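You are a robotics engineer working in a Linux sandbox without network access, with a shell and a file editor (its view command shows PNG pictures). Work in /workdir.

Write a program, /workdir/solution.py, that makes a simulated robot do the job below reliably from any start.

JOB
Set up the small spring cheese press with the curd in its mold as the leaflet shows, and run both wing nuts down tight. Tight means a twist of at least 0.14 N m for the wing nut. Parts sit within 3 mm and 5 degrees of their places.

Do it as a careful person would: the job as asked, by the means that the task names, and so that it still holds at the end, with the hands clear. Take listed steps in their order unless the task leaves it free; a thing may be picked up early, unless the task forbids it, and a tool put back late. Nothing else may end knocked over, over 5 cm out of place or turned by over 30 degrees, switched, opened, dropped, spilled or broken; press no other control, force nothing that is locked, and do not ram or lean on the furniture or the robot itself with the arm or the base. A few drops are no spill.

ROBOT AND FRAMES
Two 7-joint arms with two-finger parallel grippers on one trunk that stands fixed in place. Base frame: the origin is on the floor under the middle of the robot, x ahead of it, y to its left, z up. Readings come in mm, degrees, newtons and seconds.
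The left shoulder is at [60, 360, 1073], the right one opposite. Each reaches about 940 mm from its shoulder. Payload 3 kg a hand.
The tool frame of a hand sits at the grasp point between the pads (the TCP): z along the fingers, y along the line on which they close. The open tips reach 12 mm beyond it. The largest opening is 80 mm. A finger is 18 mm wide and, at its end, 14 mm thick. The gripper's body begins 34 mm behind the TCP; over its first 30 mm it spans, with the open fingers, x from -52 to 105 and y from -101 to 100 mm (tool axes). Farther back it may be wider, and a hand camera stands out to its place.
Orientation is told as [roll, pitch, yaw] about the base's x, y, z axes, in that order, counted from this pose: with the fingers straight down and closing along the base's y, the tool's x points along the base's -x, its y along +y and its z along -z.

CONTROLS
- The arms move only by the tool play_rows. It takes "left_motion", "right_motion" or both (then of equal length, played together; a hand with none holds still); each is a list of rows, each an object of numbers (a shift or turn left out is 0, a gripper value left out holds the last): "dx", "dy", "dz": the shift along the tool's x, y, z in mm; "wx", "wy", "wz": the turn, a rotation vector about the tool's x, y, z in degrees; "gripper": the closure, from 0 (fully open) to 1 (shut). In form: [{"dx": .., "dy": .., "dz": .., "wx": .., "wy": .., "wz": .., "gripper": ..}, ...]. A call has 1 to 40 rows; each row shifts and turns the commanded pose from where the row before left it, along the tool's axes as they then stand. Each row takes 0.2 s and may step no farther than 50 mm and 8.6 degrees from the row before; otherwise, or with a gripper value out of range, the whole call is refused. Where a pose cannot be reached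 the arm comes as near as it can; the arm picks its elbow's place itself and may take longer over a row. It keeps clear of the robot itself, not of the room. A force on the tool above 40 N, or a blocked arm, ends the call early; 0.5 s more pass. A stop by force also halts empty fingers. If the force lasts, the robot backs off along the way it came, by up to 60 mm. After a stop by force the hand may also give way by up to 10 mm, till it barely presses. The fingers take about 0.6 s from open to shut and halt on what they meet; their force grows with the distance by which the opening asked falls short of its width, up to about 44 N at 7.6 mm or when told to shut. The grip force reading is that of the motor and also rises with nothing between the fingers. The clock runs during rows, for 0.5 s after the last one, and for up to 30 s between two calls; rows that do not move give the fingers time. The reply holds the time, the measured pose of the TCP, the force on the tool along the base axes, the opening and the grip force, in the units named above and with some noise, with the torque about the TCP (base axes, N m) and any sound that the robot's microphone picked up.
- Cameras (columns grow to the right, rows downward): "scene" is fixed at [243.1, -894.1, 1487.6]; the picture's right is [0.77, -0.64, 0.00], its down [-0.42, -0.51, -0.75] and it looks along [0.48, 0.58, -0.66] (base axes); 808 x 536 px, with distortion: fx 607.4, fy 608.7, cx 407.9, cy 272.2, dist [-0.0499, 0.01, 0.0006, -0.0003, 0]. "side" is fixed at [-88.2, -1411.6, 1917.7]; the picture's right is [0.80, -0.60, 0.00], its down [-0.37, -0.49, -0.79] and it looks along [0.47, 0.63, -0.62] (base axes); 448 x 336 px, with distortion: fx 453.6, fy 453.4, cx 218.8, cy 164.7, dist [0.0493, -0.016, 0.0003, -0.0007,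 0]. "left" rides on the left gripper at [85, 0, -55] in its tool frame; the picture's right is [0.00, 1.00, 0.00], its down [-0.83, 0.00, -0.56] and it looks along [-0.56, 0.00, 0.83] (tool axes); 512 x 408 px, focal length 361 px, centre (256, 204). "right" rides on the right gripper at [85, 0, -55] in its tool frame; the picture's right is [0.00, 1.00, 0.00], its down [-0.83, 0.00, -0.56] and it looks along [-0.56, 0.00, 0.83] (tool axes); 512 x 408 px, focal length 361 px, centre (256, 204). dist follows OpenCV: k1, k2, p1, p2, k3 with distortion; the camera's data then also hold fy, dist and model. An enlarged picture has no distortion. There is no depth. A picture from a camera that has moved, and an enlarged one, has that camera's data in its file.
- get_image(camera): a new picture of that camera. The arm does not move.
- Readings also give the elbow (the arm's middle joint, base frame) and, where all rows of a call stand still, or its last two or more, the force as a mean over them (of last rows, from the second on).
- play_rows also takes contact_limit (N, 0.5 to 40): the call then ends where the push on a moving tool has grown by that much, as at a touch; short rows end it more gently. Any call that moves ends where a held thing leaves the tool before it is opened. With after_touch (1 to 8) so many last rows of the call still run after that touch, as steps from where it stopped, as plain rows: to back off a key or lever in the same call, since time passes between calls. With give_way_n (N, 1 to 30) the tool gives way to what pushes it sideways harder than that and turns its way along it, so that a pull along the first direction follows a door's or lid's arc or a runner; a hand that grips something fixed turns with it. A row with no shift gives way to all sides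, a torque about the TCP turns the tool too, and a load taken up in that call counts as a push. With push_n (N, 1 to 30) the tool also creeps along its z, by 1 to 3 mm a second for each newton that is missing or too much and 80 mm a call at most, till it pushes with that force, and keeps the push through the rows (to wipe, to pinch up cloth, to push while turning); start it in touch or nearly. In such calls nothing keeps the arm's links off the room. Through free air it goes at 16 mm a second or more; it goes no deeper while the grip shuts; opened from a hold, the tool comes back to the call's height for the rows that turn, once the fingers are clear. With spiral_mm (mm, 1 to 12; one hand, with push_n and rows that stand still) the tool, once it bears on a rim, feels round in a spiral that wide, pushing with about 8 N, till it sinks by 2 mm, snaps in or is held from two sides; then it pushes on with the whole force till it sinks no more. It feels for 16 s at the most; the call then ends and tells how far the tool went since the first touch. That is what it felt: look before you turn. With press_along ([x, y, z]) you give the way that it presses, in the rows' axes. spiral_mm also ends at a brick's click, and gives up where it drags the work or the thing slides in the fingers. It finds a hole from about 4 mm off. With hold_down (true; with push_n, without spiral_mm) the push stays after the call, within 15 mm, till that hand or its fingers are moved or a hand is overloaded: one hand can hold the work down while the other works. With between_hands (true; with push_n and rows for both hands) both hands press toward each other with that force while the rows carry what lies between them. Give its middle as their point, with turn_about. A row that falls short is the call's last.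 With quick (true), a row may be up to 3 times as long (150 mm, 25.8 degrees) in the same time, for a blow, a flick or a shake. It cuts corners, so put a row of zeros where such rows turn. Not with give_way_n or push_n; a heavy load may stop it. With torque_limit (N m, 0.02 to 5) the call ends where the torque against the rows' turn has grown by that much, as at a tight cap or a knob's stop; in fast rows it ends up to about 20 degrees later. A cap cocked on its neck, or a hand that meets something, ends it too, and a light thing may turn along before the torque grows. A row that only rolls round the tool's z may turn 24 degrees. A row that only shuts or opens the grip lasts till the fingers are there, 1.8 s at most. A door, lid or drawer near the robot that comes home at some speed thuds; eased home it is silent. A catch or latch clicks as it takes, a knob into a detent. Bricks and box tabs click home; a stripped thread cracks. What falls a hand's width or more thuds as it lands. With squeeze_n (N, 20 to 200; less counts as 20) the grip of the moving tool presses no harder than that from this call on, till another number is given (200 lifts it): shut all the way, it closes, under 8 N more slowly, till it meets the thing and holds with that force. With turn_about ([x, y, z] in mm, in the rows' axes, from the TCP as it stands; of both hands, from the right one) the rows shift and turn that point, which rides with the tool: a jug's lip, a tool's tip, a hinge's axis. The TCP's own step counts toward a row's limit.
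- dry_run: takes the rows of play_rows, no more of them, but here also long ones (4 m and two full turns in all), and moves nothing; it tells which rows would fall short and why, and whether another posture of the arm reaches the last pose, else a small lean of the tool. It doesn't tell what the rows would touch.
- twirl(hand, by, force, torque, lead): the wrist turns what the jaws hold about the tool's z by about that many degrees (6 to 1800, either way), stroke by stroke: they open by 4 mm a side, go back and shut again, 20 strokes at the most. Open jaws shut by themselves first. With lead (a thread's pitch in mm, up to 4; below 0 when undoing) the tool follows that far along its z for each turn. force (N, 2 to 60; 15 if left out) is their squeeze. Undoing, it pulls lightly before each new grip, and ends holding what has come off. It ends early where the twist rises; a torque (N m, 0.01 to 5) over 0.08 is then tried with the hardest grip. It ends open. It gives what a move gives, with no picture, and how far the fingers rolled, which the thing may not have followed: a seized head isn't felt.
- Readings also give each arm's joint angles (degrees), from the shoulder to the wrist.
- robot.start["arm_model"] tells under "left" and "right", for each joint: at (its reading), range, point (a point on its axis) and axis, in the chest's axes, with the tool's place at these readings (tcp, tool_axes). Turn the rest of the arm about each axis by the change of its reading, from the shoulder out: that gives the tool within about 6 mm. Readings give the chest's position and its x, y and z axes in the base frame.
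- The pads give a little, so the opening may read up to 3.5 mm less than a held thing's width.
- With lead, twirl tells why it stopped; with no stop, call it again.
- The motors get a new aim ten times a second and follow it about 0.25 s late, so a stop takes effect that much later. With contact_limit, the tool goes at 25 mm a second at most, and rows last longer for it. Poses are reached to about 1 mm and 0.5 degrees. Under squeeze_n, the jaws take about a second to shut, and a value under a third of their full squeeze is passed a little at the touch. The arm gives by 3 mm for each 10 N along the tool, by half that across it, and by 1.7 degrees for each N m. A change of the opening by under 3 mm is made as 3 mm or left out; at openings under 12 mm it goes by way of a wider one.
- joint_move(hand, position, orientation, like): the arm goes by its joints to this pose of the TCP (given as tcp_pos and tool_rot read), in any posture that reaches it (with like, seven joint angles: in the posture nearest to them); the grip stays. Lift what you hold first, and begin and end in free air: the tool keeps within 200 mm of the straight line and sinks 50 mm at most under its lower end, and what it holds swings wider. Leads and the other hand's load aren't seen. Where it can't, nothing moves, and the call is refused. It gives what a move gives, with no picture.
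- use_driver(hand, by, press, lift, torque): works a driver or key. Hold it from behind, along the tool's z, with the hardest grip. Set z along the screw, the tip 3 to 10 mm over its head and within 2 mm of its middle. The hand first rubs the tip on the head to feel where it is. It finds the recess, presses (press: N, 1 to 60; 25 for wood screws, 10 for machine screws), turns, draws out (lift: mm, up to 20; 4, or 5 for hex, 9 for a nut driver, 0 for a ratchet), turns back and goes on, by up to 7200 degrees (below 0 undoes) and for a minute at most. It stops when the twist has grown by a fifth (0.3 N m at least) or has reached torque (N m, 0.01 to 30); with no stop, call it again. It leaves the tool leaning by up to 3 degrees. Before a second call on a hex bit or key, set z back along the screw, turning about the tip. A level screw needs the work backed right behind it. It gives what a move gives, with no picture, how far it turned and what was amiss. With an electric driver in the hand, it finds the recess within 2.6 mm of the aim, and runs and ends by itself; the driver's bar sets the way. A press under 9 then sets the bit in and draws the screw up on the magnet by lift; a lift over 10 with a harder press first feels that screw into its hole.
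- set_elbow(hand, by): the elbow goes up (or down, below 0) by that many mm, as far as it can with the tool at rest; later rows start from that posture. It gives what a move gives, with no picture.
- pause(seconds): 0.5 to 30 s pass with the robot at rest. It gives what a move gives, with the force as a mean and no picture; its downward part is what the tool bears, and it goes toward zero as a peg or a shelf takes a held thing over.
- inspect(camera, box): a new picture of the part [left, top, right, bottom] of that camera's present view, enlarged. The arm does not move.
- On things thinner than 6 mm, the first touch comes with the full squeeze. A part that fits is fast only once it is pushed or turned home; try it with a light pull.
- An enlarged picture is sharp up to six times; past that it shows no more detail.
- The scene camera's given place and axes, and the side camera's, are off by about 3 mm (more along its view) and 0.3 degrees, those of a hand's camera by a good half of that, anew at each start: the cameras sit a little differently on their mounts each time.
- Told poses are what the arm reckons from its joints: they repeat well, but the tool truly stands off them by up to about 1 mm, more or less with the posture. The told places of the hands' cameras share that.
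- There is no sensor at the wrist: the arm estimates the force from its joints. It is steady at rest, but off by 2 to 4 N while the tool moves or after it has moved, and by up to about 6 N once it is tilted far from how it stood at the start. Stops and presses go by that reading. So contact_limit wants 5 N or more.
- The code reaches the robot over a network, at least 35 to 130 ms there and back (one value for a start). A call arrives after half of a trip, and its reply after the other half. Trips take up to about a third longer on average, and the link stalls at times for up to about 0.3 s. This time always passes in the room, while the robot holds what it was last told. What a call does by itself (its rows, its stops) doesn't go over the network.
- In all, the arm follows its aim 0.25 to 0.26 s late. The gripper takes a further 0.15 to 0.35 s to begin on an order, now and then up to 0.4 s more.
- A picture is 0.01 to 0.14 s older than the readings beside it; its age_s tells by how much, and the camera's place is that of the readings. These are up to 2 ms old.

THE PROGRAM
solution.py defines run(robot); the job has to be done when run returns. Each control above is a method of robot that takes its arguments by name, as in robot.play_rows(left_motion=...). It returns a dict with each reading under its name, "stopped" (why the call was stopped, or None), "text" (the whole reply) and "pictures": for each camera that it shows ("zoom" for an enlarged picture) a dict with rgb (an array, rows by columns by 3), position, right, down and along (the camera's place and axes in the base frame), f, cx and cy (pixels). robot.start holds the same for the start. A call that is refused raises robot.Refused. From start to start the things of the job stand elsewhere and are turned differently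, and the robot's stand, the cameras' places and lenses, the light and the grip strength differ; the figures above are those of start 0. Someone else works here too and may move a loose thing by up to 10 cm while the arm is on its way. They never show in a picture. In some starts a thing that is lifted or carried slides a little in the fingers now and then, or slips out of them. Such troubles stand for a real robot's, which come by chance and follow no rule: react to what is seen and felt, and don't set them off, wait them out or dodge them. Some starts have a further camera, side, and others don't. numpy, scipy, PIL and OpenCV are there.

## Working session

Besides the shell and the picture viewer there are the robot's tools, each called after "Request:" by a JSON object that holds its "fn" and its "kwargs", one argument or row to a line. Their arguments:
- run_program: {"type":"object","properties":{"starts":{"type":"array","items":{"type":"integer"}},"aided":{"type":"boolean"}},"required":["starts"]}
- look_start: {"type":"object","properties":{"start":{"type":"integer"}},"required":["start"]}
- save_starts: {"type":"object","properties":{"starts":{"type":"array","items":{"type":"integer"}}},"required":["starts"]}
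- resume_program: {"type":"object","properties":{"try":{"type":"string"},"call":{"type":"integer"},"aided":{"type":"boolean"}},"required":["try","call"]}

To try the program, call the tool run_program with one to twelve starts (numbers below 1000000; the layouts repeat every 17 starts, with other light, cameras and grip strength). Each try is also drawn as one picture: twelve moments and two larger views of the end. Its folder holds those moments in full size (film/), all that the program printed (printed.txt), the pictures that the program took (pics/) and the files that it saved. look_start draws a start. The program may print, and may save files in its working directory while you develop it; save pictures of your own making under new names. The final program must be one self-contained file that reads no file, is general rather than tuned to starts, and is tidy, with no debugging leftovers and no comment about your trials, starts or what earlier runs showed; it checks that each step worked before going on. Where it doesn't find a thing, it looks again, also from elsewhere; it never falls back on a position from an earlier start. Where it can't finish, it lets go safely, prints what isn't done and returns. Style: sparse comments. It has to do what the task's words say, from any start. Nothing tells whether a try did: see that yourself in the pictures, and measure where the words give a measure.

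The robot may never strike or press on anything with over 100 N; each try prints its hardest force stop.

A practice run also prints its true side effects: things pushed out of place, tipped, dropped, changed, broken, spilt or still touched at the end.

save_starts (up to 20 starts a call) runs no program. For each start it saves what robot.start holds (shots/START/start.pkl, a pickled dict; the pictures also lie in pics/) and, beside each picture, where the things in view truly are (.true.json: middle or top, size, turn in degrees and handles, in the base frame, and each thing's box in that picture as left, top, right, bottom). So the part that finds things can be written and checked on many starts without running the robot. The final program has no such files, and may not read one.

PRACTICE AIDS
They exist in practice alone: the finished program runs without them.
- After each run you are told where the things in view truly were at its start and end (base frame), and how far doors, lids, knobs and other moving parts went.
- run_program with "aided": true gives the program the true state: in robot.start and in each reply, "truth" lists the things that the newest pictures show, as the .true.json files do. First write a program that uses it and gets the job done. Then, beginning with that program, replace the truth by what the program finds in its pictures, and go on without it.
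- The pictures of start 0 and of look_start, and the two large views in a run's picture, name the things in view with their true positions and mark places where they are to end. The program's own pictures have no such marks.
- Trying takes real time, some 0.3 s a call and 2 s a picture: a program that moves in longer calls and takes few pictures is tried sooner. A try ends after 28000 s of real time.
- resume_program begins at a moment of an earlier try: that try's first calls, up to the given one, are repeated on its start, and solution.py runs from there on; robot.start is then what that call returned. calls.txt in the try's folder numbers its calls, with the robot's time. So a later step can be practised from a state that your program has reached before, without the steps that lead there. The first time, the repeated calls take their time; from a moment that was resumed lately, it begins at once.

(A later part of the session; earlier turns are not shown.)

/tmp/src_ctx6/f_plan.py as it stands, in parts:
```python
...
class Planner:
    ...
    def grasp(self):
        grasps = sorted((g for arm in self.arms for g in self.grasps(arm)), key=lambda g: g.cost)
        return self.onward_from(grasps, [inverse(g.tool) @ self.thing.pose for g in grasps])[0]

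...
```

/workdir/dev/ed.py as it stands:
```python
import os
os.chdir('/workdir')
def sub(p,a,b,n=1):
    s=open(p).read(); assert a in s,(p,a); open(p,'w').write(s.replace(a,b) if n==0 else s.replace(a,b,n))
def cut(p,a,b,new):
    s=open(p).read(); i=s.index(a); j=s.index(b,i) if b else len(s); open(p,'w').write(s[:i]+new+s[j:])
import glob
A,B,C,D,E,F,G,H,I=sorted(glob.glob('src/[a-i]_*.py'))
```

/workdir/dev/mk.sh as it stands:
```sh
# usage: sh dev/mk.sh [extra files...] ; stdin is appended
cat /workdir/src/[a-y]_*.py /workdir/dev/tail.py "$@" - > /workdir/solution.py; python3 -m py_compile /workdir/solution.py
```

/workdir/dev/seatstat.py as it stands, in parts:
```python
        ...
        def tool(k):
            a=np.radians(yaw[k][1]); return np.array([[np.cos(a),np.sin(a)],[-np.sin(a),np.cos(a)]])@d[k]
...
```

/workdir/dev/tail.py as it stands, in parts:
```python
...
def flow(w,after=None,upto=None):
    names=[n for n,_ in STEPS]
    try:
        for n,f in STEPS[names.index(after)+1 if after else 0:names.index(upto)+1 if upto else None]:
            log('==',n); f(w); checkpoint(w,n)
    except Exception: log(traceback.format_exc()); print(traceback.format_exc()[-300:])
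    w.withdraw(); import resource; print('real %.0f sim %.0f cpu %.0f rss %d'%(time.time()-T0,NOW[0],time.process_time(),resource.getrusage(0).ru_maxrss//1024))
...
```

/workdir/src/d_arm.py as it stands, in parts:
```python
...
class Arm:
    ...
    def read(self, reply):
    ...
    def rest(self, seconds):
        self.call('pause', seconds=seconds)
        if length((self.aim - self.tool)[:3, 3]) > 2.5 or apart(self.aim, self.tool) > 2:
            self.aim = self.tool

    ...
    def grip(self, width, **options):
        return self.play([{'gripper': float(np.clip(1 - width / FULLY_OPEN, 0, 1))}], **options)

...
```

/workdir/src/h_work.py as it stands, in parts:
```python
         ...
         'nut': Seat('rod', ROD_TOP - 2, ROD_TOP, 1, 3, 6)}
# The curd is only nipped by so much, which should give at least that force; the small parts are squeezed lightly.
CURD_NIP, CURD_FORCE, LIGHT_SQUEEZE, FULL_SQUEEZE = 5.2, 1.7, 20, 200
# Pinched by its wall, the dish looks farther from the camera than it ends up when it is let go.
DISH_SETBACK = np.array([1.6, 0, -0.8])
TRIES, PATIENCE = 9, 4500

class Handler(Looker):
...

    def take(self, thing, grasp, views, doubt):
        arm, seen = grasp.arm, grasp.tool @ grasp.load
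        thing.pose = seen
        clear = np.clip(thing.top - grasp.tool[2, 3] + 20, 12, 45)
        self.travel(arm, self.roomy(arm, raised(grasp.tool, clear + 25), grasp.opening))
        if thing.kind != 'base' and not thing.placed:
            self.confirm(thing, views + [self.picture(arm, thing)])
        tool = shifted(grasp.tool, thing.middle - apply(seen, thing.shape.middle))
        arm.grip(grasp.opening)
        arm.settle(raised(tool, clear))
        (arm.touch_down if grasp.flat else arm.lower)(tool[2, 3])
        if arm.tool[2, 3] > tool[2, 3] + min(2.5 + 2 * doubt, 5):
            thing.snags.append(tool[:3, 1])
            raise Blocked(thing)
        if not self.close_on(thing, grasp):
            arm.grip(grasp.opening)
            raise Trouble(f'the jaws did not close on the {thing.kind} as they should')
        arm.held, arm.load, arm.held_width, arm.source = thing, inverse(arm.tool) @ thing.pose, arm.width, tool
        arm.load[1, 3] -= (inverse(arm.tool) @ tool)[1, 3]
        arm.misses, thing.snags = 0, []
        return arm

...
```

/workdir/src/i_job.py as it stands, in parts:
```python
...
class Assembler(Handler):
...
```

```bash
cd /workdir && sed -n '/== curd/,/== follower/p' runs/047_start84/log.txt | grep -v "elbow raised" | sed "s/ q \[[^]]*\]//" | cut -c1-250 | head -50; echo; grep -h -A2 "STOP.*left the tool" runs/0[34]*/log.txt | grep -A1 "grip 4[234]\.[0-9] " | sed "s/ q \[[^]]*\]//; s/\[ *[0-9][^]]*\] y/y/" | cut -c1-150 | head -60
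```

```text
  367 == curd
  367   plan curd n73 right grasp 1.3 [ 838.4 -335.6  790.4] y0 s4.4 open 64 -> final 0.9 [ 710.5 -131.2  797.7] y-9 s4.0 fall 40.8 lean 0 0.1s
  378   guide #27 mold 0.49 [ 710.7 -131.7  765.7] y6 l0.4 moved [-0.14 -0.44  0.66] 
  378   plan curd n73 right grasp 0.8 [ 838.4 -335.5  790.4] y-15 s4.8 open 64 -> final 0.9 [ 710.3 -131.7  798.4] y-9 s4.0 fall 40.8 lean 0 0.1s
  385   recognise #28 curd 0.39 [ 839.2 -335.5  756.5] y0 l0.7 mid [ 839.  -335.4  777.5] moved [ 0.2  0.6 -0.9]
  385   plan curd n72 right grasp 0.2 [ 838.5 -335.2  789.5] y-15 s4.6 open 64 -> final 0.9 [ 710.3 -131.7  798.4] y-9 s4.0 fall 40.8 lean 0 0.1s
  388   confirm moved [ 0.16 -0.11 -0.07]
  390     grip 63.5 r [ 840.5 -337.   844.3] y-15 s4.8 err [ 1.9 -1.7  2.4] F [-0.8, 0.3, 0.4] M -0.2 w 64.0 0.1 
  396     lowered True 0.6 over the level F [ 0.7  0.  -1.5]
  397     grip 44.3 r [ 838.9 -335.9  790.1] y-15 s4.6 err [ 2.3 -1.8  2.5] F [0.6, 0.0, -1.5] M -0.07 w 44.8 2.0 
  399   CURD False 44.8 1.4
  400     grip 63.5 r [ 838.9 -335.9  790.1] y-15 s4.6 err [0. 0. 0.] F [0.8, 0.0, -1.5] M -0.08 w 63.6 0.1 
  400 TROUBLE the jaws did not close on the curd as they should
  407   plan curd n72 right grasp 0.9 [ 838.9 -335.8  789.4] y75 s4.0 open 64 -> final 1.0 [ 710.5 -132.   798.4] y51 s4.0 fall 40.8 lean 0 0.2s
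  414   guide #30 mold 0.52 [ 710.5 -131.6  765.8] y6 l0.2 moved [-0.26  0.13  0.19] 
  414   plan curd n72 right grasp 1.2 [ 838.9 -335.8  789.4] y75 s4.0 open 64 -> final 1.0 [ 710.2 -131.9  798.6] y51 s4.0 fall 40.8 lean 0 0.1s
  420   recognise #31 curd 0.49 [ 839.2 -335.8  756.5] y0 l0.5 mid [ 839.1 -336.   777.5] moved [-0.1 -0.5  0.1]
  420   plan curd n72 right grasp 0.4 [ 838.7 -337.3  789.4] y75 s12.5 open 64 -> final 1.3 [ 709.7 -132.6  798.5] y51 s12.0 fall 42.0 lean 0 0.1s
  423   confirm moved [-0.06 -0.06  0.04]
  425     grip 63.5 r [ 838.2 -337.   841.5] y75 s12.6 err [-0.4  0.2 -0.2] F [0.5, 2.7, -1.8] M -0.02 w 63.6 0.0 
  430     lowered True 0.2 over the level F [0.6 0.3 0.1]
  431     STOP r [ 838.6 -337.6  789.9] y75 s12.6 err [-0.4  0.1 -0.3] F [0.7, -0.1, 0.6] M 0.12 w 38.6 12.8 ['stopped in row 1 (right hand): the held thing left the tool; the commanded pose is now the measured one']
  431     grip 43.3 r [ 838.6 -337.6  789.9] y75 s12.6 err [0. 0. 0.] F [0.7, -0.1, 0.6] M 0.12 w 38.6 12.8 ['stopped in row 1 (right hand): the held thing left the tool; the commanded pose is now the measured one']
  433   CURD True 40.2 17.1
  435   feel #33 curd 0.46 shift [ 1.05 -0.06 11.7 ] turn [ 0.4  0.4 -0.4] w 37.6 10.7
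  435   plan curd n1 right grasp 0.0 [ 838.1 -337.4  814.3] y75 s12.7 open 0 -> final 1.3 [ 708.6 -134.   810.7] y50 s12.4 fall 29.9 lean 0 0.0s
  435   plan curd n1 right grasp 0.0 [ 838.1 -337.4  814.3] y75 s12.7 open 0 -> final 1.3 [ 708.6 -134.   810.7] y50 s12.4 fall 29.9 lean 0 0.0s
  441 TROUBLE the curd has left the hand
  445     grip 49.2 r [ 708.4 -134.1  882.2] y50 s12.6 err [-0.2 -0.1 -0.5] F [1.7, -0.5, 1.4] M -0.02 w 49.2 0.0 
  453   seatfit #34 base 0.60 [ 709.6 -132.1  745.6] y21 l0.0
  462   seatfit #35 curd 0.26 [ 708.1 -130.   767.3] y21 l1.3
  462   seated True curd [-2.34  1.64  1.74] lean 1.3
  462   TRUTH curd base [ 709. -132.] 21.0 dish(0,1) mold(1,1)
  463 CHECKPOINT curd time 463.0 real 601
  463 == follower

  409     grip 44.3 r y60 s4.8 err [0. 0. 0.] F [0.2, 0.2, 1.3] M -0.07 w 38.5 9.6 ['stopped in row 1 (right hand): the held thing left the tool; the 
  411   CURD False 44.2 1.0
--
  398     grip 44.3 r y0 s4.6 err [0. 0. 0.] F [-2.3, -0.2, 0.3] M -0.02 w 42.5 4.5 ['stopped in row 1 (right hand): the held thing left the tool; the
  400   CURD True 42.8 4.8
--
  354     grip 44.3 r y30 s4.0 err [0. 0. 0.] F [-0.4, -0.8, -0.4] M -0.05 w 43.2 3.7 ['stopped in row 1 (right hand): the held thing left the tool; t
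  356   CURD True 43.2 4.5
--
  367     grip 44.3 r y0 s4.6 err [0. 0. 0.] F [0.1, -0.3, 0.5] M 0.15 w 43.6 3.6 ['stopped in row 1 (right hand): the held thing left the tool; the c
  369   CURD True 43.6 3.4
--
  422     grip 44.3 r y-15 s4.9 err [0. 0. 0.] F [-0.6, 0.3, 0.0] M 0.11 w 44.2 2.1 ['stopped in row 1 (right hand): the held thing left the tool; the
  424   CURD True 44.2 2.1
--
  384     grip 44.3 r y-15 s4.5 err [0. 0. 0.] F [1.1, -0.6, 0.5] M -0.07 w 43.8 2.3 ['stopped in row 1 (right hand): the held thing left the tool; th
  386   CURD True 43.8 3.2
--
  366     grip 44.3 r y15 s4.5 err [0. 0. 0.] F [-0.8, -1.5, 0.3] M 0.0 w 40.9 15.1 ['stopped in row 1 (right hand): the held thing left the tool; the
  368   CURD True 45.0 2.1
--
  497     grip 44.3 r y-15 s4.9 err [0. 0. 0.] F [0.8, -0.2, -1.5] M 0.05 w 43.6 2.4 ['stopped in row 1 (right hand): the held thing left the tool; th
  499   CURD True 43.6 2.7
--
  385     grip 44.3 r y0 s5.2 err [0. 0. 0.] F [-1.7, -0.7, 2.4] M 0.12 w 44.9 1.7 ['stopped in row 1 (right hand): the held thing left the tool; the 
  387   CURD True 45.2 2.7
--
  464     grip 44.3 r y-45 s4.5 err [0. 0. 0.] F [-0.3, 0.8, 1.0] M -0.04 w 42.1 5.4 ['stopped in row 1 (right hand): the held thing left the tool; th
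  466   CURD True 44.9 2.0
--
  610     grip 44.3 r y105 s2.4 err [0. 0. 0.] F [0.9, 0.9, 1.5] M 0.0 w 43.2 3.6 ['stopped in row 1 (right hand): the held thing left the tool; the c
  612   CURD True 43.2 4.1
--
  718     grip 44.3 r y-15 s5.1 err [0. 0. 0.] F [0.5, 1.4, 1.4] M -0.12 w 43.7 2.5 ['stopped in row 1 (right hand): the held thing left the tool; the
  720   CURD True 43.7 2.6
--
  389     grip 44.3 r y-15 s4.5 err [0. 0. 0.] F [-1.3, -0.1, 0.1] M -0.02 w 42.9 3.8 ['stopped in row 1 (right hand): the held thing left the tool; t
  391   CURD True 42.9 3.6
--
  401     grip 44.3 r y15 s5.3 err [0. 0. 0.] F [-1.0, -2.6, 1.6] M 0.15 w 42.9 5.2 ['stopped in row 1 (right hand): the held thing left the tool; the
  402   CURD True 42.6 4.3
--
  379     grip 44.3 r y15 s5.0 err [0. 0. 0.] F [1.6, -0.7, 2.0] M -0.07 w 43.5 3.7 ['stopped in row 1 (right hand): the held thing left the tool; the
  381   CURD True 43.2 3.6
--
  431     grip 43.3 r y75 s12.6 err [0. 0. 0.] F [0.7, -0.1, 0.6] M 0.12 w 38.6 12.8 ['stopped in row 1 (right hand): the held thing left the tool; th
  433   CURD True 40.2 17.1
--
  554     grip 44.3 r y15 s4.5 err [0. 0. 0.] F [1.8, 1.0, 1.0] M 0.39 w 45.1 2.1 ['stopped in row 1 (right hand): the held thing left the tool; the c
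  554   CURD False 45.1 2.1
--
  486     grip 44.3 r y15 s4.9 err [0. 0. 0.] F [1.3, 0.0, -0.1] M 0.11 w 44.1 2.9 ['stopped in row 1 (right hand): the held thing left the tool; the 
  486   CURD False 44.1 2.9
```

```bash
cd /workdir && grep -n "doubt" src/[a-g]_*.py | cut -c1-170; grep -n "dents" src/*.py | cut -c1-170; grep -h -A14 "CURD True" runs/04[4-9]*/log.txt | grep "TROUBLE" | cut -c7-110 | sort | uniq -c; grep -h "CURD True" runs/04[4-9]*/log.txt | wc -l
```

```text
src/f_plan.py:70:    """Chooses how to take a thing and where to let it go; doubt shuffles the choices after a failure."""
src/f_plan.py:72:    def __init__(self, scene, arms, thing, goal, doubt=0.0):
src/f_plan.py:73:        self.scene, self.arms, self.thing, self.goal, self.doubt = scene, arms, thing, goal, doubt
src/f_plan.py:76:        self.random = np.random.default_rng(int(100 * doubt))
src/f_plan.py:79:        return costs + self.doubt * self.random.random(np.shape(costs))
src/f_plan.py:200:        return Goal(np.concatenate(poses), np.concatenate(costs), 6.0 if rest else 2.0 + self.doubt, 50)
src/f_plan.py:276:        best = self.prospects(self.thing.middle) + 6 + 3 * self.doubt, None
src/f_plan.py:311:def best_haul(scene, arms, doubt):
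src/f_plan.py:338:             + np.maximum(1 - scene.inland(swept[:, -1]).min(1) / 50, 0) + doubt * np.random.default_rng(0).random(len(paths)))
src/b_parts.py:72:    """dents and snags list the lines on which the jaws have closed too weakly, or could not be lowered."""
src/b_parts.py:76:        self.placed, self.dents, self.snags = False, [], []
src/f_plan.py:98:            costs += sum(4 * (tools[:, :3, 1] @ line) ** 2 for line in self.thing.dents + self.thing.snags[1:])
src/h_work.py:104:        if not arm.grip(grasp.width - CURD_NIP - min(len(thing.dents), 2), squeeze_n=FULL_SQUEEZE):
src/h_work.py:109:            thing.dents.append(arm.tool[:3, 1])
src/h_work.py:110:        return arm.squeeze >= CURD_FORCE or len(thing.dents) > 2
      4 TROUBLE stopped in row 1 (right hand): the held thing left the tool; the commanded pose is now the measu
      2 TROUBLE stopped in row 3 (right hand): the held thing left the tool; the commanded pose is now the measu
      1 TROUBLE stopped in row 4 (right hand): the held thing left the tool; the commanded pose is now the measu
      1 TROUBLE the curd has left the hand
23
```

```bash
cd /workdir && python - <<'E'
exec(open('/workdir/dev/ed.py').read())
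cut(H,"        if not arm.grip(grasp.width - CURD_NIP","    def take(self","""        arm.grip(grasp.width - CURD_NIP - min(len(thing.dents), 2), squeeze_n=FULL_SQUEEZE)
        weakest, hardest = CURD_FORCES
        if arm.squeeze < hardest:
            arm.rest(1.0)
        arm.squash = min((arm.width + 1) / grasp.width, 1.0)
        if weakest <= arm.squeeze < hardest:
            return True
        thing.dents.append(arm.tool[:3, 1])
        return len(thing.dents) > 2

""")
sub(H,"# The curd is only nipped by so much, which should give at least that force; the small parts are squeezed lightly.","# The curd is only nipped by so much, which should give a force in that range; the small parts are squeezed lightly.")
sub(H,"CURD_NIP, CURD_FORCE, LIGHT_SQUEEZE, FULL_SQUEEZE = 5.2, 1.7, 20, 200","CURD_NIP, CURD_FORCES, LIGHT_SQUEEZE, FULL_SQUEEZE = 5.2, (1.7, 7.0), 20, 200")
sub(H,"TRIES, PATIENCE = 9, 4500","TRIES, PATIENCE = 12, 4500")
sub(B,"the jaws have closed too weakly, or could not be lowered","the jaws have closed badly, or could not be lowered")
E
sh dev/mk.sh <<'E'
def run(robot):
    flow(Assembler(robot),upto='curd')
E
```

```text
(no output)
```

Request:
{"fn": "run_program", "kwargs": {
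  "starts": [102,103]
}}

```text
start 102: the program ran to its end; ended at 608 s after 454 calls; force stops 0; side effects: none; picture: runs/056_start102/film.png
truly, at the start (base frame, mm): spring press base middle [811.0, -206.0, 825.0], turned -97.0 degrees; whey dish middle [860.0, 162.0, 768.0], turned 178.0 degrees; cheese mold middle [747.0, 55.0, 787.0], turned 94.0 degrees; drained curd middle [839.0, -385.0, 778.0], turned -90.0 degrees; maple follower middle [926.0, -537.0, 761.0], turned 36.0 degrees; walnut pusher middle [839.0, -550.0, 772.0], turned -90.0 degrees; oak crossbar middle [755.0, -465.0, 774.0], turned -90.0 degrees; spring cup middle [643.0, 163.0, 762.0], turned -107.0 degrees; press spring middle [718.0, 171.0, 771.0], turned -9.0 degrees; wide washer middle [675.0, 74.0, 766.0], turned -91.0 degrees; spring cup middle [644.0, -376.0, 762.0], turned 163.0 degrees; press spring middle [627.0, -553.0, 759.0], turned -134.0 degrees; wide washer middle [685.0, -495.0, 766.0], turned -90.0 degrees; wing nut middle [701.0, -33.0, 755.0], turned -156.0 degrees; wing nut middle [654.0, -639.0, 753.0], turned 124.0 degrees; cheese mold board middle [751.0, 103.0, 758.0], turned -91.0 degrees
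truly, at the end (base frame, mm): spring press base middle [705.0, -177.0, 825.0], turned -42.0 degrees; whey dish middle [704.0, -177.0, 772.0], turned -176.0 degrees; cheese mold middle [704.0, -178.0, 795.0], turned 142.0 degrees; drained curd middle [704.0, -179.0, 786.0], turned -117.0 degrees; maple follower middle [926.0, -537.0, 761.0], turned 36.0 degrees; walnut pusher middle [839.0, -550.0, 772.0], turned -90.0 degrees; oak crossbar middle [755.0, -465.0, 774.0], turned -90.0 degrees; spring cup middle [643.0, 163.0, 762.0], turned -107.0 degrees; press spring middle [718.0, 171.0, 771.0], turned -9.0 degrees; wide washer middle [675.0, 74.0, 766.0], turned -91.0 degrees; spring cup middle [644.0, -376.0, 762.0], turned 163.0 degrees; press spring middle [627.0, -553.0, 759.0], turned -134.0 degrees; wide washer middle [685.0, -495.0, 766.0], turned -90.0 degrees; wing nut middle [654.0, -285.0, 755.0], turned 151.0 degrees; wing nut middle [654.0, -639.0, 753.0], turned 124.0 degrees
trying again: stopped in row 13 (left hand): the held thing left the tool; the commanded pose is now the measured one
real 634 sim 608 cpu 110 rss 404

start 103: the program ran to its end; ended at 463 s after 349 calls; force stops 0; side effects: none; picture: runs/056_start103/film.png
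truly, at the start (base frame, mm): spring press base middle [797.0, -119.0, 825.0], turned -3.0 degrees; whey dish middle [869.0, 241.0, 768.0], turned 70.0 degrees; cheese mold middle [759.0, 94.0, 787.0], turned -62.0 degrees; drained curd middle [839.0, -335.0, 778.0], turned -90.0 degrees; maple follower middle [917.0, -390.0, 761.0], turned 162.0 degrees; walnut pusher middle [915.0, -484.0, 760.0], turned 170.0 degrees; oak crossbar middle [755.0, -415.0, 774.0], turned -90.0 degrees; spring cup middle [623.0, 125.0, 750.0], turned 60.0 degrees; press spring middle [633.0, 224.0, 759.0], turned -15.0 degrees; wide washer middle [685.0, 105.0, 766.0], turned -90.0 degrees; spring cup middle [670.0, -310.0, 762.0], turned -170.0 degrees; press spring middle [653.0, -388.0, 771.0], turned -98.0 degrees; wide washer middle [685.0, -445.0, 766.0], turned -90.0 degrees; wing nut middle [751.0, 10.0, 765.0], turned -4.0 degrees; wing nut middle [629.0, -553.0, 753.0], turned -95.0 degrees; cheese mold board middle [760.0, 135.0, 758.0], turned -90.0 degrees
truly, at the end (base frame, mm): spring press base middle [797.0, -119.0, 825.0], turned -3.0 degrees; whey dish middle [799.0, -120.0, 772.0], turned 54.0 degrees; cheese mold middle [798.0, -120.0, 795.0], turned -65.0 degrees; drained curd middle [797.0, -121.0, 786.0], turned -79.0 degrees; maple follower middle [917.0, -390.0, 761.0], turned 162.0 degrees; walnut pusher middle [915.0, -484.0, 760.0], turned 170.0 degrees; oak crossbar middle [755.0, -415.0, 774.0], turned -90.0 degrees; spring cup middle [623.0, 125.0, 750.0], turned 60.0 degrees; press spring middle [633.0, 224.0, 759.0], turned -15.0 degrees; wide washer middle [685.0, 105.0, 766.0], turned -90.0 degrees; spring cup middle [670.0, -310.0,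 762.0], turned -170.0 degrees; press spring middle [653.0, -388.0, 771.0], turned -98.0 degrees; wide washer middle [685.0, -445.0, 766.0], turned -90.0 degrees; wing nut middle [837.0, 56.0, 765.0], turned 19.0 degrees; wing nut middle [629.0, -553.0, 753.0], turned -95.0 degrees
trying again: the nut is not where it was
trying again: no hand can take the nut where it lies
trying again: no hand can take the nut where it lies
trying again: no hand can take the nut where it lies
trying again: no hand can take the nut where it lies
trying again: no hand can take the nut where it lies
trying again: stopped in row 3 (right hand): the held thing left the tool; the commanded pose is now the measured one
real 500 sim 463 cpu 89 rss 385
```

```bash
cd /workdir; for s in 102 103; do sed -n '/== curd/,$p' runs/056_start$s/log.txt | grep -v "elbow raised\|plan\|guide" | sed "s/ q \[[^]]*\]//" | cut -c1-200 | head -50; grep CHECKPOINT runs/056_start$s/log.txt | tail -2; done
```

```text
  554 == curd
  565   recognise #45 curd 0.60 [ 838.1 -385.   756.7] y-0 l0.7 mid [ 838.3 -385.1  777.7] moved [ 0.1  0.2 -1.4]
  568   confirm moved [ 0.01  0.25 -0.75]
  569     grip 63.5 r [ 837.8 -385.3  841.6] y120 s3.6 err [-0.4 -0.4 -0.5] F [1.7, 0.7, 0.9] M 0.11 w 63.8 0.1 
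  575     lowered True 0.3 over the level F [0.1 0.2 0.2]
  576     STOP r [ 839.  -385.2  789.4] y120 s3.5 err [ 0.3 -1.   0.1] F [0.2, -0.2, 0.2] M 0.02 w 43.2 3.3 ['stopped in row 1 (right hand): the held thing left the tool; the commanded pose is now the
  576     grip 44.3 r [ 839.  -385.2  789.4] y120 s3.5 err [0. 0. 0.] F [0.2, -0.2, 0.2] M 0.02 w 43.2 3.3 ['stopped in row 1 (right hand): the held thing left the tool; the commanded pose is now the 
  578   CURD True 43.0 3.5
  579   feel #47 curd 0.40 shift [-0.89 -0.14 -0.73] turn [-0.5 -2.2 -0.8] w 43.0 3.4
  586   feel #48 curd 0.48 shift [-0.13 -0.06  0.08] turn [-0.1  0.1 -0.4] w 43.0 2.8
  592     lowered True 0.3 over the level F [ 1.7 -0.2  0. ]
  594     lowered True 0.1 over the level F [2.1 0.1 0.2]
  595     grip 52.0 r [ 703.2 -178.   840. ] y92 s6.2 err [ 0.2 -0.5 -0.4] F [1.6, -0.3, 0.3] M 0.03 w 52.0 0.1 
  602   seatfit #49 curd 0.84 [ 703.4 -178.8  764.4] y-27 l0.3
  602   seated True curd [ 0.11 -2.22 -1.83] lean 0.3
  603 CHECKPOINT curd time 603.1 real 631
  554 CHECKPOINT mold time 553.7 real 581
  603 CHECKPOINT curd time 603.1 real 631
  414 == curd
  424   recognise #33 curd 0.54 [ 839.3 -334.8  755.6] y0 l0.5 mid [ 839.2 -334.9  776.6] moved [ 1.1 -0.1 -0.6]
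  427   confirm moved [ 0.04  0.02 -0.04]
  428     grip 63.5 r [ 838.9 -335.5  839.2] y30 s4.7 err [ 0.4 -0.4 -1.5] F [0.3, 0.2, 0.7] M -0.15 w 63.9 0.1 
  433     lowered True -0.3 over the level F [0.6 0.2 2.2]
  434     grip 44.3 r [ 839.  -334.9  788.5] y30 s4.3 err [ 1.2 -0.3 -1.1] F [0.5, 0.2, 2.4] M -0.25 w 44.5 2.7 
  436   CURD True 44.5 2.1
  437     STOP r [ 838.6 -335.1  812.2] y30 s4.4 err [ 0.8 -0.5 -2.4] F [0.6, -0.8, -1.4] M -0.24 w 44.5 2.7 ['stopped in row 3 (right hand): the held thing left the tool; the commanded pose is now th
  437 TROUBLE stopped in row 3 (right hand): the held thing left the tool; the commanded pose is now the measured one
  440   feel #35 curd 0.52 shift [-0.53  0.05 -2.66] turn [ 0.5 -5.5  0.2] w 44.5 2.3
  446   feel #36 curd 0.54 shift [ 0.5   0.03 -0.32] turn [ 0.2  0.2 -0. ] w 44.5 2.2
  450     lowered True 0.4 over the level F [0.6 0.  1.1]
  452     lowered True 0.1 over the level F [0.8 0.  0.5]
  453     grip 53.4 r [ 800.  -118.4  838.2] y42 s1.9 err [0.5 0.  0.3] F [1.0, 0.0, 0.9] M -0.09 w 53.4 0.0 
  458   seatfit #37 curd 0.86 [ 796.7 -120.5  763.5] y12 l0.3
  458   seated True curd [-1.99 -1.67 -1.64] lean 0.3
  460 CHECKPOINT curd time 459.8 real 498
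  414 CHECKPOINT mold time 414.0 real 451
  460 CHECKPOINT curd time 459.8 real 498
```

```bash
cd /workdir; sed -n '1,/== dish/p' runs/056_start103/log.txt | grep -v "elbow raised" | sed "s/ q \[[^]]*\]//" | cut -c1-200 | head -90
```

```text
    0 == look
   23 calibrated left [-1.29  0.46 -0.96] 0.85 offset [ 0.18  0.06 -0.56]
   50 calibrated right [-2.46  0.49  0.45] 0.79 offset [0.04 0.3  0.46]
   78   recognise #1 nut 0.59 [751.4  20.5 765.9] y-4 l90.3 mid [750.7  10.2 765.8] moved [-0.9 -0.5 -0. ]
   87   recognise #2 nut 0.50 [ 639.  -553.6  753.5] y-96 l89.9 mid [ 628.7 -552.6  753.5] moved [-0.4 -0.1  1. ]
   94   recognise #3 spring 0.49 [ 652.8 -387.5  757.3] y0 l0.2 mid [ 652.8 -387.5  771.3] moved [-0.1 -0.2  1.4]
  104   recognise #4 spring 0.46 [633.9 223.9 744.2] y0 l0.4 mid [634.  223.9 758.2] moved [ 0.5 -0.9  2.3]
  104 table 745.2 real 115
  104   have curd board [ 759. -415.  758.] l0 y-90
  104   have mold board [760. 135. 758.] l0 y-90
  104   have base [ 797. -119.  824.] l0 y-3
  104   have bar [ 754. -414.  776.] l1 y-90
  104   have dish [868. 241. 770.] l0 y-120
  104   have mold [759.  94. 788.] l0 y0
  104   have curd [ 838. -335.  777.] l0 y0
  104   have follower [ 916. -390.  762.] l0 y0
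  104   have pusher [ 914. -484.  761.] l1 y-0
  104   have cup [624. 125. 749.] l2 y-0
  104   have cup [ 669. -310.  762.] l3 y0
  104   have washer [ 684. -444.  769.] l6 y-0
  104   have washer [686. 105. 765.] l1 y0
  104   have nut [751.  10. 766.] l90 y-4
  104   have nut [ 629. -553.  754.] l90 y-96
  104   have spring [ 653. -388.  771.] l0 y0
  104   have spring [634. 224. 758.] l0 y0
  106 CHECKPOINT look time 105.7 real 116
  106 == base
  106   haul from cost 20.5 ('[ 797.2 -118.9  745.2] y-3 l0.0', '[684.  -99.1 745.2] y-8 l0.0', '0.2') 0.2s
  106   plan nut n16 left grasp 1.6 [750.6   8.3 769.8] y-94 s2.3 open 52 -> stage 1.6 [678.1  40.1 770.1] y165 s0.0 fall 0.0 lean 88 0.8s
  117   recognise #5 nut 0.07 [782.   30.2 757.1] y142 l7.9 mid [781.5  31.5 767.3] moved [30.7 21.3  1.5]
  117 TROUBLE the nut is not where it was
  121 SEARCH nut [751.42  20.46 765.9 ]
  145   BOARDS [array([0., 0.]), array([0., 0.])] 0.0s
  152   recognise #6 nut 0.65 [833.1  65.3 765.1] y19 l90.1 mid [836.4  55.6 765. ] moved [ 0.4 -0.7  1. ]
  152   haul from cost 20.5 ('[ 797.2 -118.9  745.2] y-3 l0.0', '[684.  -99.1 745.2] y-8 l0.0', '0.2') 0.3s
  152   plan nut n0 none 0.0s
  159   recognise #7 nut 0.64 [833.   65.5 765.3] y19 l90.1 mid [836.3  55.8 765.3] moved [-0.1  0.2  0.3]
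  159   plan nut n0 none 0.0s
  159   SHOVE nut None 2.3s
  159 TROUBLE no hand can take the nut where it lies
  166   haul from cost 20.5 ('[ 797.2 -118.9  745.2] y-3 l0.0', '[684.  -99.1 745.2] y-8 l0.0', '0.2') 0.2s
  166   plan nut n0 none 0.0s
  172   recognise #8 nut 0.65 [833.   65.5 765.2] y19 l90.2 mid [836.4  55.8 765.2] moved [ 0.1  0.  -0.2]
  172   plan nut n0 none 0.0s
  172   SHOVE nut None 2.3s
  172 TROUBLE no hand can take the nut where it lies
  179   haul from cost 20.5 ('[ 797.2 -118.9  745.2] y-3 l0.0', '[684.  -99.1 745.2] y-8 l0.0', '0.2') 0.2s
  179   plan nut n0 none 0.0s
  184   recognise #9 nut 0.65 [832.9  65.6 765.2] y19 l90.0 mid [836.2  55.9 765.2] moved [-0.1  0.1  0. ]
  184   plan nut n0 none 0.0s
  184   SHOVE nut None 2.4s
  184 TROUBLE no hand can take the nut where it lies
  191   haul from cost 20.5 ('[ 797.2 -118.9  745.2] y-3 l0.0', '[ 684.4 -105.8  745.2] y-6 l0.0', '0.3') 0.3s
  191   plan nut n0 none 0.0s
  197   recognise #10 nut 0.65 [832.9  65.4 765.8] y19 l90.0 mid [836.2  55.6 765.7] moved [-0.1 -0.3  0.5]
  197   plan nut n0 none 0.0s
  197   SHOVE nut None 2.5s
  197 TROUBLE no hand can take the nut where it lies
  204   haul from cost 20.5 ('[ 797.2 -118.9  745.2] y-3 l0.0', '[ 684.4 -105.8  745.2] y-6 l0.0', '0.3') 0.3s
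  204   plan nut n0 none 0.0s
  210   recognise #11 nut 0.64 [832.9  65.5 765.4] y19 l90.2 mid [836.2  55.8 765.3] moved [ 0.   0.1 -0.4]
  210   plan nut n0 none 0.0s
  210   SHOVE nut None 2.5s
  210 TROUBLE no hand can take the nut where it lies
  218 CHECKPOINT base time 218.4 real 246
  218 == dish
```

```bash
cd /workdir && sed -n 66,345p src/f_plan.py
```

```text
    return T


class Planner:
    """Chooses how to take a thing and where to let it go; doubt shuffles the choices after a failure."""

    def __init__(self, scene, arms, thing, goal, doubt=0.0):
        self.scene, self.arms, self.thing, self.goal, self.doubt = scene, arms, thing, goal, doubt
        self.terrain = scene.terrain(without=[thing])
        self.ends = [T[:3, 3] for T in (goal.poses[:1] if goal else [t.pose for t in scene.reserved[-1:]])]
        self.random = np.random.default_rng(int(100 * doubt))

    def jitter(self, costs):
        return costs + self.doubt * self.random.random(np.shape(costs))

    def purchase(self, load, width):
        """How far inside their rims the pads catch the thing; wing tips squirt out well before the pads' ends."""
        if width == WING_SPAN:
            x, _, z = apply(load, WING_TIPS)
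            return min(2 * (7.2 - z), 9.5 - abs(x), 5.5)
        x, y, z = apply(load, self.thing.shape.skin(2)).T
        inside = np.minimum(TIP - z, 9 - np.abs(x))
        return min(inside[np.abs(side * y - width / 2) < 4].max(initial=0) for side in (-1, 1))

    def grasps(self, arm, reverse=False):
        flip = pose(self.thing.shape.height * UP, turn([1, 0, 0], 180)) if reverse else pose()
        frame, found = squared_up(self.thing) @ flip, []
        way = min(length(arm.tool[:3, 3] - self.thing.middle) / 400, 1.2)
        for tools, width, cost in ways_to_hold(self.thing.kind):
            tools = frame @ tools
            tools = tools[(slant(tools) < 55) & (np.abs(tools[:, 2, 1]) < 0.4)]
            costs = cost + way + arm.strain(tools) + (slant(tools) / 45) ** 2 + (tools[:, 2, 1] / 0.25) ** 2
            costs += sum(4 * (tools[:, :3, 1] @ line) ** 2 for line in self.thing.dents + self.thing.snags[1:])
            costs += apart(tools, arm.tool) / 150
            tools, costs = tools[np.isfinite(costs)], self.jitter(costs[np.isfinite(costs)])
            options = []
            for spare in (14, 7) if len(tools) else ():
                widths = [width, min(width + spare, FULLY_OPEN)]
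                lift = np.maximum(-self.terrain.headroom(arm, tools, widths), 0)
                cramped = self.terrain.headroom(arm, tools, widths, 3) + lift < -0.3
                total = np.where(lift < 4.5, costs + 0.06 * lift ** 2 + cramped + (spare < 10), np.inf)
                i = total.argmin()
                tool = raised(tools[i], lift[i])
                gap = apply(tool, fingers(round(width)).corners)[:, 2].min() - lowest(self.thing.kind, self.thing.pose)
                grounded = lift[i] > 0 and gap < 2.5
                purchase = self.purchase(inverse(raised(tool, -gap * grounded)) @ self.thing.pose @ flip, width)
                if np.isfinite(total[i]) and purchase > 1.8:
                    cost, load = total[i] + 0.6 * max(5 - purchase, 0) ** 2, inverse(tool) @ self.thing.pose @ flip
                    options.append(Grasp(cost, arm, tool, load, *widths, grounded and purchase < 6))
            found += sorted(options, key=lambda g: g.cost)[:1]
        return found

    def release(self, grasp, goal, final):
        """The best of a goal's poses for a thing that is held so."""
        arm, width, tools = grasp.arm, grasp.width, goal.poses @ inverse(grasp.load)
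        costs = goal.costs + np.maximum(arm.strain(tools), arm.strain(raised(tools, goal.rise))) + (slant(tools) / 40) ** 2
        if final:
            costs += apart(tools, grasp.tool) / 400 if arm.sighted is None else np.minimum(apart(tools, arm.sighted) / 40, 1.2)
        if final and self.thing.kind == 'nut':
            turned = shifted(pose(R=turn(UP, 180)) @ shifted(tools, -self.ends[0]), self.ends[0])
            costs += arm.strain(turned) + np.abs(arm.posture(tools)[2] - 100) / 30
            costs += np.where(slant(tools) > 10, np.inf, slant(tools) / 6)
        costs = np.where(slant(tools) < 66, self.jitter(costs), np.inf)
        order = np.argsort(costs)[:np.isfinite(costs).sum()]
        best = Release(np.inf, None, 0, final)
        for chunk in np.array_split(order[:1500], 1 + min(len(order), 1500) // 100):
            if not len(chunk) or costs[chunk[0]] > best.cost:
                break
            widths = [width, min(width + 8, FULLY_OPEN)]
            fall = np.maximum(0.8 - self.terrain.headroom(arm, tools[chunk], widths), 0)
            cramped = self.terrain.headroom(arm, tools[chunk], widths, 3) + fall < 0
            total = np.where(fall <= goal.fall, costs[chunk] + fall / goal.fall + 0.5 * cramped, np.inf)
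            i = total.argmin()
            if total[i] < best.cost:
                best = Release(total[i], tools[chunk[i]], fall[i], final)
        return best

    def spots(self):
        """Flat, free places on the table and the boards, with their costs."""
        terrain, size = self.scene.terrain([self.thing], self.scene.reserved), self.thing.shape.radius
        rows, columns = self.scene.top.shape
        points = np.stack(np.meshgrid(np.arange(0, columns, 12), np.arange(0, rows, 12), [0.0]), -1).reshape(-1, 3)
        points[:, :2] += self.scene.origin
        points[:, 2] = terrain.height(points)
        lowest = terrain.height(points[:, None] + ring(min(size + 8, 40), 0, count=12)[0]).min(1)
        room, inland = (int(size + 14), 55) if size < 45 else (int(size + 5), 0.8 * size)
        good = (self.scene.inland(points) > inland) & (terrain.height(points, room) < lowest + 1.5)
        points = points[good & (points[:, 2] < self.scene.table + BOARD + 2)]
        costs = (sum(np.linalg.norm(points - p, axis=1) for p in [self.thing.middle] + self.ends) / 400
                 + 3 * np.maximum(1 - self.scene.inland(points) / 110, 0)
                 + (terrain.height(points, 70) > points[:, 2] + 20) + (terrain.height(points, 110) > points[:, 2] + 90))
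        costs += np.min([self.onward(points, yaw, 0) for yaw in (0, 180)], axis=0).clip(0, 3)
        order = np.argsort(self.jitter(costs))[:120]
        return points[order], costs[order]

    def onward(self, points, yaw, tilt, terrain=None, last=True):
        """The cost of gripping again at these points; the last grip must be made by an arm that reaches the goal."""
        tools = shifted(pose(R=tool_axes(yaw, tilt)), points + 20 * UP)
        width = min(2 * self.thing.shape.radius + 10, 64)
        costs = []
        for arm in self.arms:
            onward = sum(plumb_strain(arm, end) for end in self.ends) if last else 0
            blocked = terrain.headroom(arm, tools, [width]) < 0 if terrain else False
            costs.append(np.where(blocked, np.inf, arm.strain(tools) + onward))
        return np.min(costs, axis=0)

    @functools.lru_cache(2)
    def next_grips(self, rest):
        """For each turn and spot, the cost of the next grip on a thing left upright or lying."""
        terrain, free = self.scene.terrain([self.thing], self.scene.reserved), self.thing.shape.round and not rest
        if rest:
            ways = [(0, 46, 0), (180, -30, 0)] if self.thing.shape.round else [(180, -16, 0)]
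        else:
            ways = [(0, 0, 0), (0, 28, 1.5) if free else (180, 0, 0)]
        costs = np.min([[self.onward(self.spots[0], yaw + flip, tilt, terrain, not rest) + toll for yaw in ALL_ROUND]
                        for flip, tilt, toll in ways], axis=0)
        return np.broadcast_to(np.sort(costs, axis=0)[1], costs.shape) if free else costs

    def rests(self, load, rest):
        """Poses for setting a held thing down, upright or lying, to take it afresh."""
        shape = self.thing.shape
        turned = {tilt: pose(R=tool_axes(0, tilt)) @ load for tilt in range(-32, 52, 4)}
        misses = {tilt: np.hypot(lean(T) - rest, 0 if shape.round else 0.4 * (between(T[:3, 0], UP) - 90))
                  for tilt, T in turned.items()}
        allowed = 25 if rest else STEADY[self.thing.kind]
        tilts = sorted((t for t in misses if misses[t] < allowed), key=lambda t: (misses[t] / 12) ** 2 + (t / 45) ** 2)[:4]
        poses, costs = [np.zeros((0, 4, 4))], [np.zeros(0)]
        for tilt, yaw in itertools.product(tilts, ALL_ROUND):
            R = tool_axes(yaw, tilt) @ load[:3, :3]
            origin = np.r_[-(R @ shape.middle)[:2], 0.3 - (shape.corners @ R.T)[:, 2].min()]
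            poses.append(shifted(pose(origin, R), self.spots[0]))
            next_yaw = bearing(R[:, 2]) if rest else yaw
            costs.append(self.spots[1] + self.next_grips(rest)[round(next_yaw / 15) % 24] + 1.5 * (misses[tilt] / allowed) ** 2)
        return Goal(np.concatenate(poses), np.concatenate(costs), 6.0 if rest else 2.0 + self.doubt, 50)

    def stages(self):
        """Straight to the goal, else stood up on the way, else laid down the better way round."""
        if self.goal:
            yield 0, lambda load: self.goal
        if self.thing.kind != 'base':
            yield 5, lambda load: self.rests(load, 0)
        if self.thing.kind != 'base' and lean(self.thing.pose) > 45:
            yield 11, lambda load: self.rests(load, 90 if self.thing.kind in ENDS else 135)

    def onward_from(self, grasps):
        best = np.inf, None, None
        for (toll, goal), grasp in itertools.product(self.stages(), grasps):
            if toll + grasp.cost < best[0]:
                release = self.release(grasp, goal(grasp.load), toll == 0)
                if toll + grasp.cost + release.cost < best[0]:
                    best = toll + grasp.cost + release.cost, grasp, release
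        return best[1:]

    def all_grasps(self):
        ends = (False, True) if self.thing.kind in REVERSIBLE and lean(self.thing.pose) > 45 else (False,)
        return sorted((g for arm in self.arms for end in ends for g in self.grasps(arm, end)), key=lambda g: g.cost)

    def plan(self):
        return self.onward_from(self.all_grasps())

    def let_go(self, arm):
        return self.onward_from([Grasp(0, arm, arm.tool, arm.load, arm.width, 0, False)])[1]

    def obstacle(self):
        """A loose part that stands where the hand would have to be, with a stand-in for the room that the hand needs."""
        others = [t for t in self.scene.things if t.kind in SEATS and not t.placed and t is not self.thing]
        self.terrain = self.scene.terrain(others + [self.thing])
        near = {t: self.scene.terrain(self.scene.things, [t]) for t in others if length(t.middle - self.thing.middle) < 250}
        best = np.inf, None
        for grasp in self.all_grasps():
            touched = [t for t, terrain in near.items()
                       if terrain.headroom(grasp.arm, grasp.tool[None], [grasp.opening], 3)[0] < -1]
            cost = grasp.cost + sum(1 + t.shape.radius / 30 for t in touched)
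            if touched and cost < best[0]:
                room = pose(np.r_[apply(grasp.tool, [0, 0, -50])[:2], self.scene.table], turn(UP, bearing(grasp.tool[:3, 1])))
                best = cost, (max(touched, key=lambda t: t.middle[2]), Thing('base', room))
        return best[1]

    def prospects(self, end):
        """How hard it would be to take the thing if it lay there."""
        moved = copy.copy(self)
        moved.thing = Thing(self.thing.kind, shifted(self.thing.pose, end - self.thing.middle))
        floor, size = lowest(self.thing.kind, self.thing.pose), int(self.thing.shape.radius)
        crowded = np.mean([self.terrain.height(end, size + margin) > floor + 5 for margin in range(0, 30, 5)])
        out_of_reach = 12 + max(min(length(end - arm.shoulder) for arm in self.arms) - 800, 0) / 12
        return (min((g.cost for g in moved.all_grasps()), default=out_of_reach)
                + 4 * crowded + 4 * max(1 - self.scene.inland(end) / 70, 0))

    def push(self, skin, way, distance):
        """The cost, the arm and the ends of the best level push with shut fingers."""
        along, across = ((skin - self.thing.middle) @ heading(way + a) for a in (0, 90))
        turns = [(yaw, tilt) for yaw in range(0, 360, 45) for tilt in (0, 20, 40)]
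        tolls = [tilt / 20 + (yaw % 90 > 0) + (yaw % 180 > 0) / 2 for yaw, tilt in turns]
        line = np.outer(np.linspace(along.min() - 18, along[np.abs(across) < 14].min() - 11 + distance, 7), heading(way))
        tools = np.array([shifted(pose(self.thing.middle, tool_axes(way + yaw, tilt)), line) for yaw, tilt in turns])
        everything, best = self.scene.terrain(), (np.inf,)
        for arm in self.arms:
            room = np.minimum(self.terrain.headroom(arm, tools, [0]).min(1), everything.headroom(arm, tools[:, 0], [0]))
            lines = raised(tools, 1.5 - room[:, None])
            bite = np.maximum(skin[np.abs(across) < 10, 2].max() - lines[:, 0, 2, 3] + TIP - 1.5, 1e-9)
            costs = self.jitter(arm.strain(lines).max(1) + 6 / bite + tolls)
            if costs.min() < min(best[0], 25):
                best = costs.min(), arm, *lines[costs.argmin(), [0, -1]]
        return best

    def shove(self):
        """The arm, the ends of a push and the spot where it leaves the thing, if there is a way to a better one."""
        skin = apply(self.thing.pose, self.thing.shape.skin(2))
        skin[:, 2] = np.maximum(skin[:, 2], self.terrain.height(skin[skin[:, 2].argmin()]))
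        best = self.prospects(self.thing.middle) + 6 + 3 * self.doubt, None
        for distance, way in itertools.product(SHOVES, ALL_ROUND):
            end = self.thing.middle + distance * heading(way)
            gaps = (self.terrain.gap(skin + d * heading(way), 0) for d in range(10, distance + 10, 5))
            if self.scene.inland(end) > 30 and min(gaps) > -3:
                cost, *push = self.push(skin, way, distance)
                if cost + distance / 40 < best[0]:
                    cost += distance / 40 + self.prospects(end)
                    best = min(best, (cost, (*push, end)), key=lambda b: b[0])
        return best[1]


def in_the_way(scene, arms, path):
    """The small things that the base would run into, or that would lie too close to the finished press to be taken."""
    press = [path[-1]] + [Thing(kind, raised(path[-1].pose, SEATS[kind].foot)) for kind in ('dish', 'mold', 'bar')]
    for thing in scene.things:
        gaps = [base.distance(apply(thing.pose, thing.shape.corners)).min() for base in path]
        if thing.shape.radius < 30 and min(gaps) < 150:
            planner = Planner(scene, arms, thing, None)
            planner.terrain = scene.terrain([scene.base, thing], press)
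            cramped = gaps[-1] < 150 and (min((g.cost for g in planner.all_grasps()), default=9) > 4.5
                                          or (thing.kind == 'nut' and lean(thing.pose) > 20))
            if min(gaps) < 20 or cramped:
                yield thing


def site_costs(scene, arms, poses):
    """How hard it is for the arms to work from straight above on the base in each pose."""
    points = apply_all(poses, np.array([(*RODS[0], ROD_TOP), (*RODS[1], ROD_TOP), (0, 0, 60)]))
    strains = np.array([plumb_strain(arm, points) for arm in arms])
    beyond = np.linalg.norm(points[None, ..., :2] - np.array([arm.shoulder[:2] for arm in arms])[:, None, None], axis=-1) / 100
    strains = np.where(np.isfinite(strains), strains, beyond)
    return 2 * strains.sum(-1).min(0) + np.minimum(strains[..., :2].min(-1), 2).sum(0) + np.minimum(strains[..., 2], 1).sum(0)


def best_haul(scene, arms, doubt):
    """The poses through which to draw the base by its first rod, like a cart, if that brings it to a better place."""
    base, small = scene.base, [t for t in scene.things if t.shape.radius < 30]
    here = site_costs(scene, arms, base.pose[None])[0]
    if here < 2.5:
        return None
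    terrain, cluttered = scene.terrain([base] + small), scene.terrain([base])
    xs, ys = (np.arange(0, n, 10) + o for n, o in zip(scene.top.shape[::-1], scene.origin))
    targets = np.stack(np.meshgrid(xs, ys, [scene.table]), -1).reshape(-1, 3)
    outline, share, paths = base.shape.solids[0].skin(20), np.linspace(0, 1, 9), []
    for start in spun(base.pose, (0, 180)):
        rod, front = apply(start, [*RODS[0], 0]), bearing(-start[:3, 0])
        for way in targets[scene.inland(targets) > 50] - rod:
            off = np.radians(wrap(bearing(way) - front))
            if abs(off) < 1.7 and 15 < length(way) < 400:
                yaws = off - 2 * np.arctan(np.tan(off / 2) * np.exp(-length(way) * share / TRAIL))
                moves = np.tile(pose(rod), (len(share), 1, 1))
                moves[:, :3, :3] = Rotation.from_rotvec(np.outer(yaws, UP)).as_matrix()
                paths.append(shifted(moves @ pose(-rod) @ start, np.outer(share, way)))
    paths = np.array(paths).reshape(-1, len(share), 4, 4)
    swept, sites = apply_all(paths[:, 1:], outline), site_costs(scene, arms, paths[:, -1])
    free = terrain.height(swept, 3).max((1, 2)) < scene.table + 3
    useful = free & (sites < here - 1) & (scene.inland(swept[:, -1]).min(1) > 22)
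    paths, swept = paths[useful], swept[useful]
    costs = (sites[useful] + np.linalg.norm((paths[:, -1] - paths[:, 0])[:, :3, 3], axis=1) / 400
             + sum((terrain.height(swept[:, 2:], margin).max(2) > scene.table + 3).mean(1) for margin in (10, 20, 35))
             + 1.5 * (cluttered.height(swept, 25) > terrain.height(swept, 25) + 1).any((1, 2))
             + np.maximum(1 - scene.inland(swept[:, -1]).min(1) / 50, 0) + doubt * np.random.default_rng(0).random(len(paths)))
    return paths[costs.argmin()] if len(paths) else None
```

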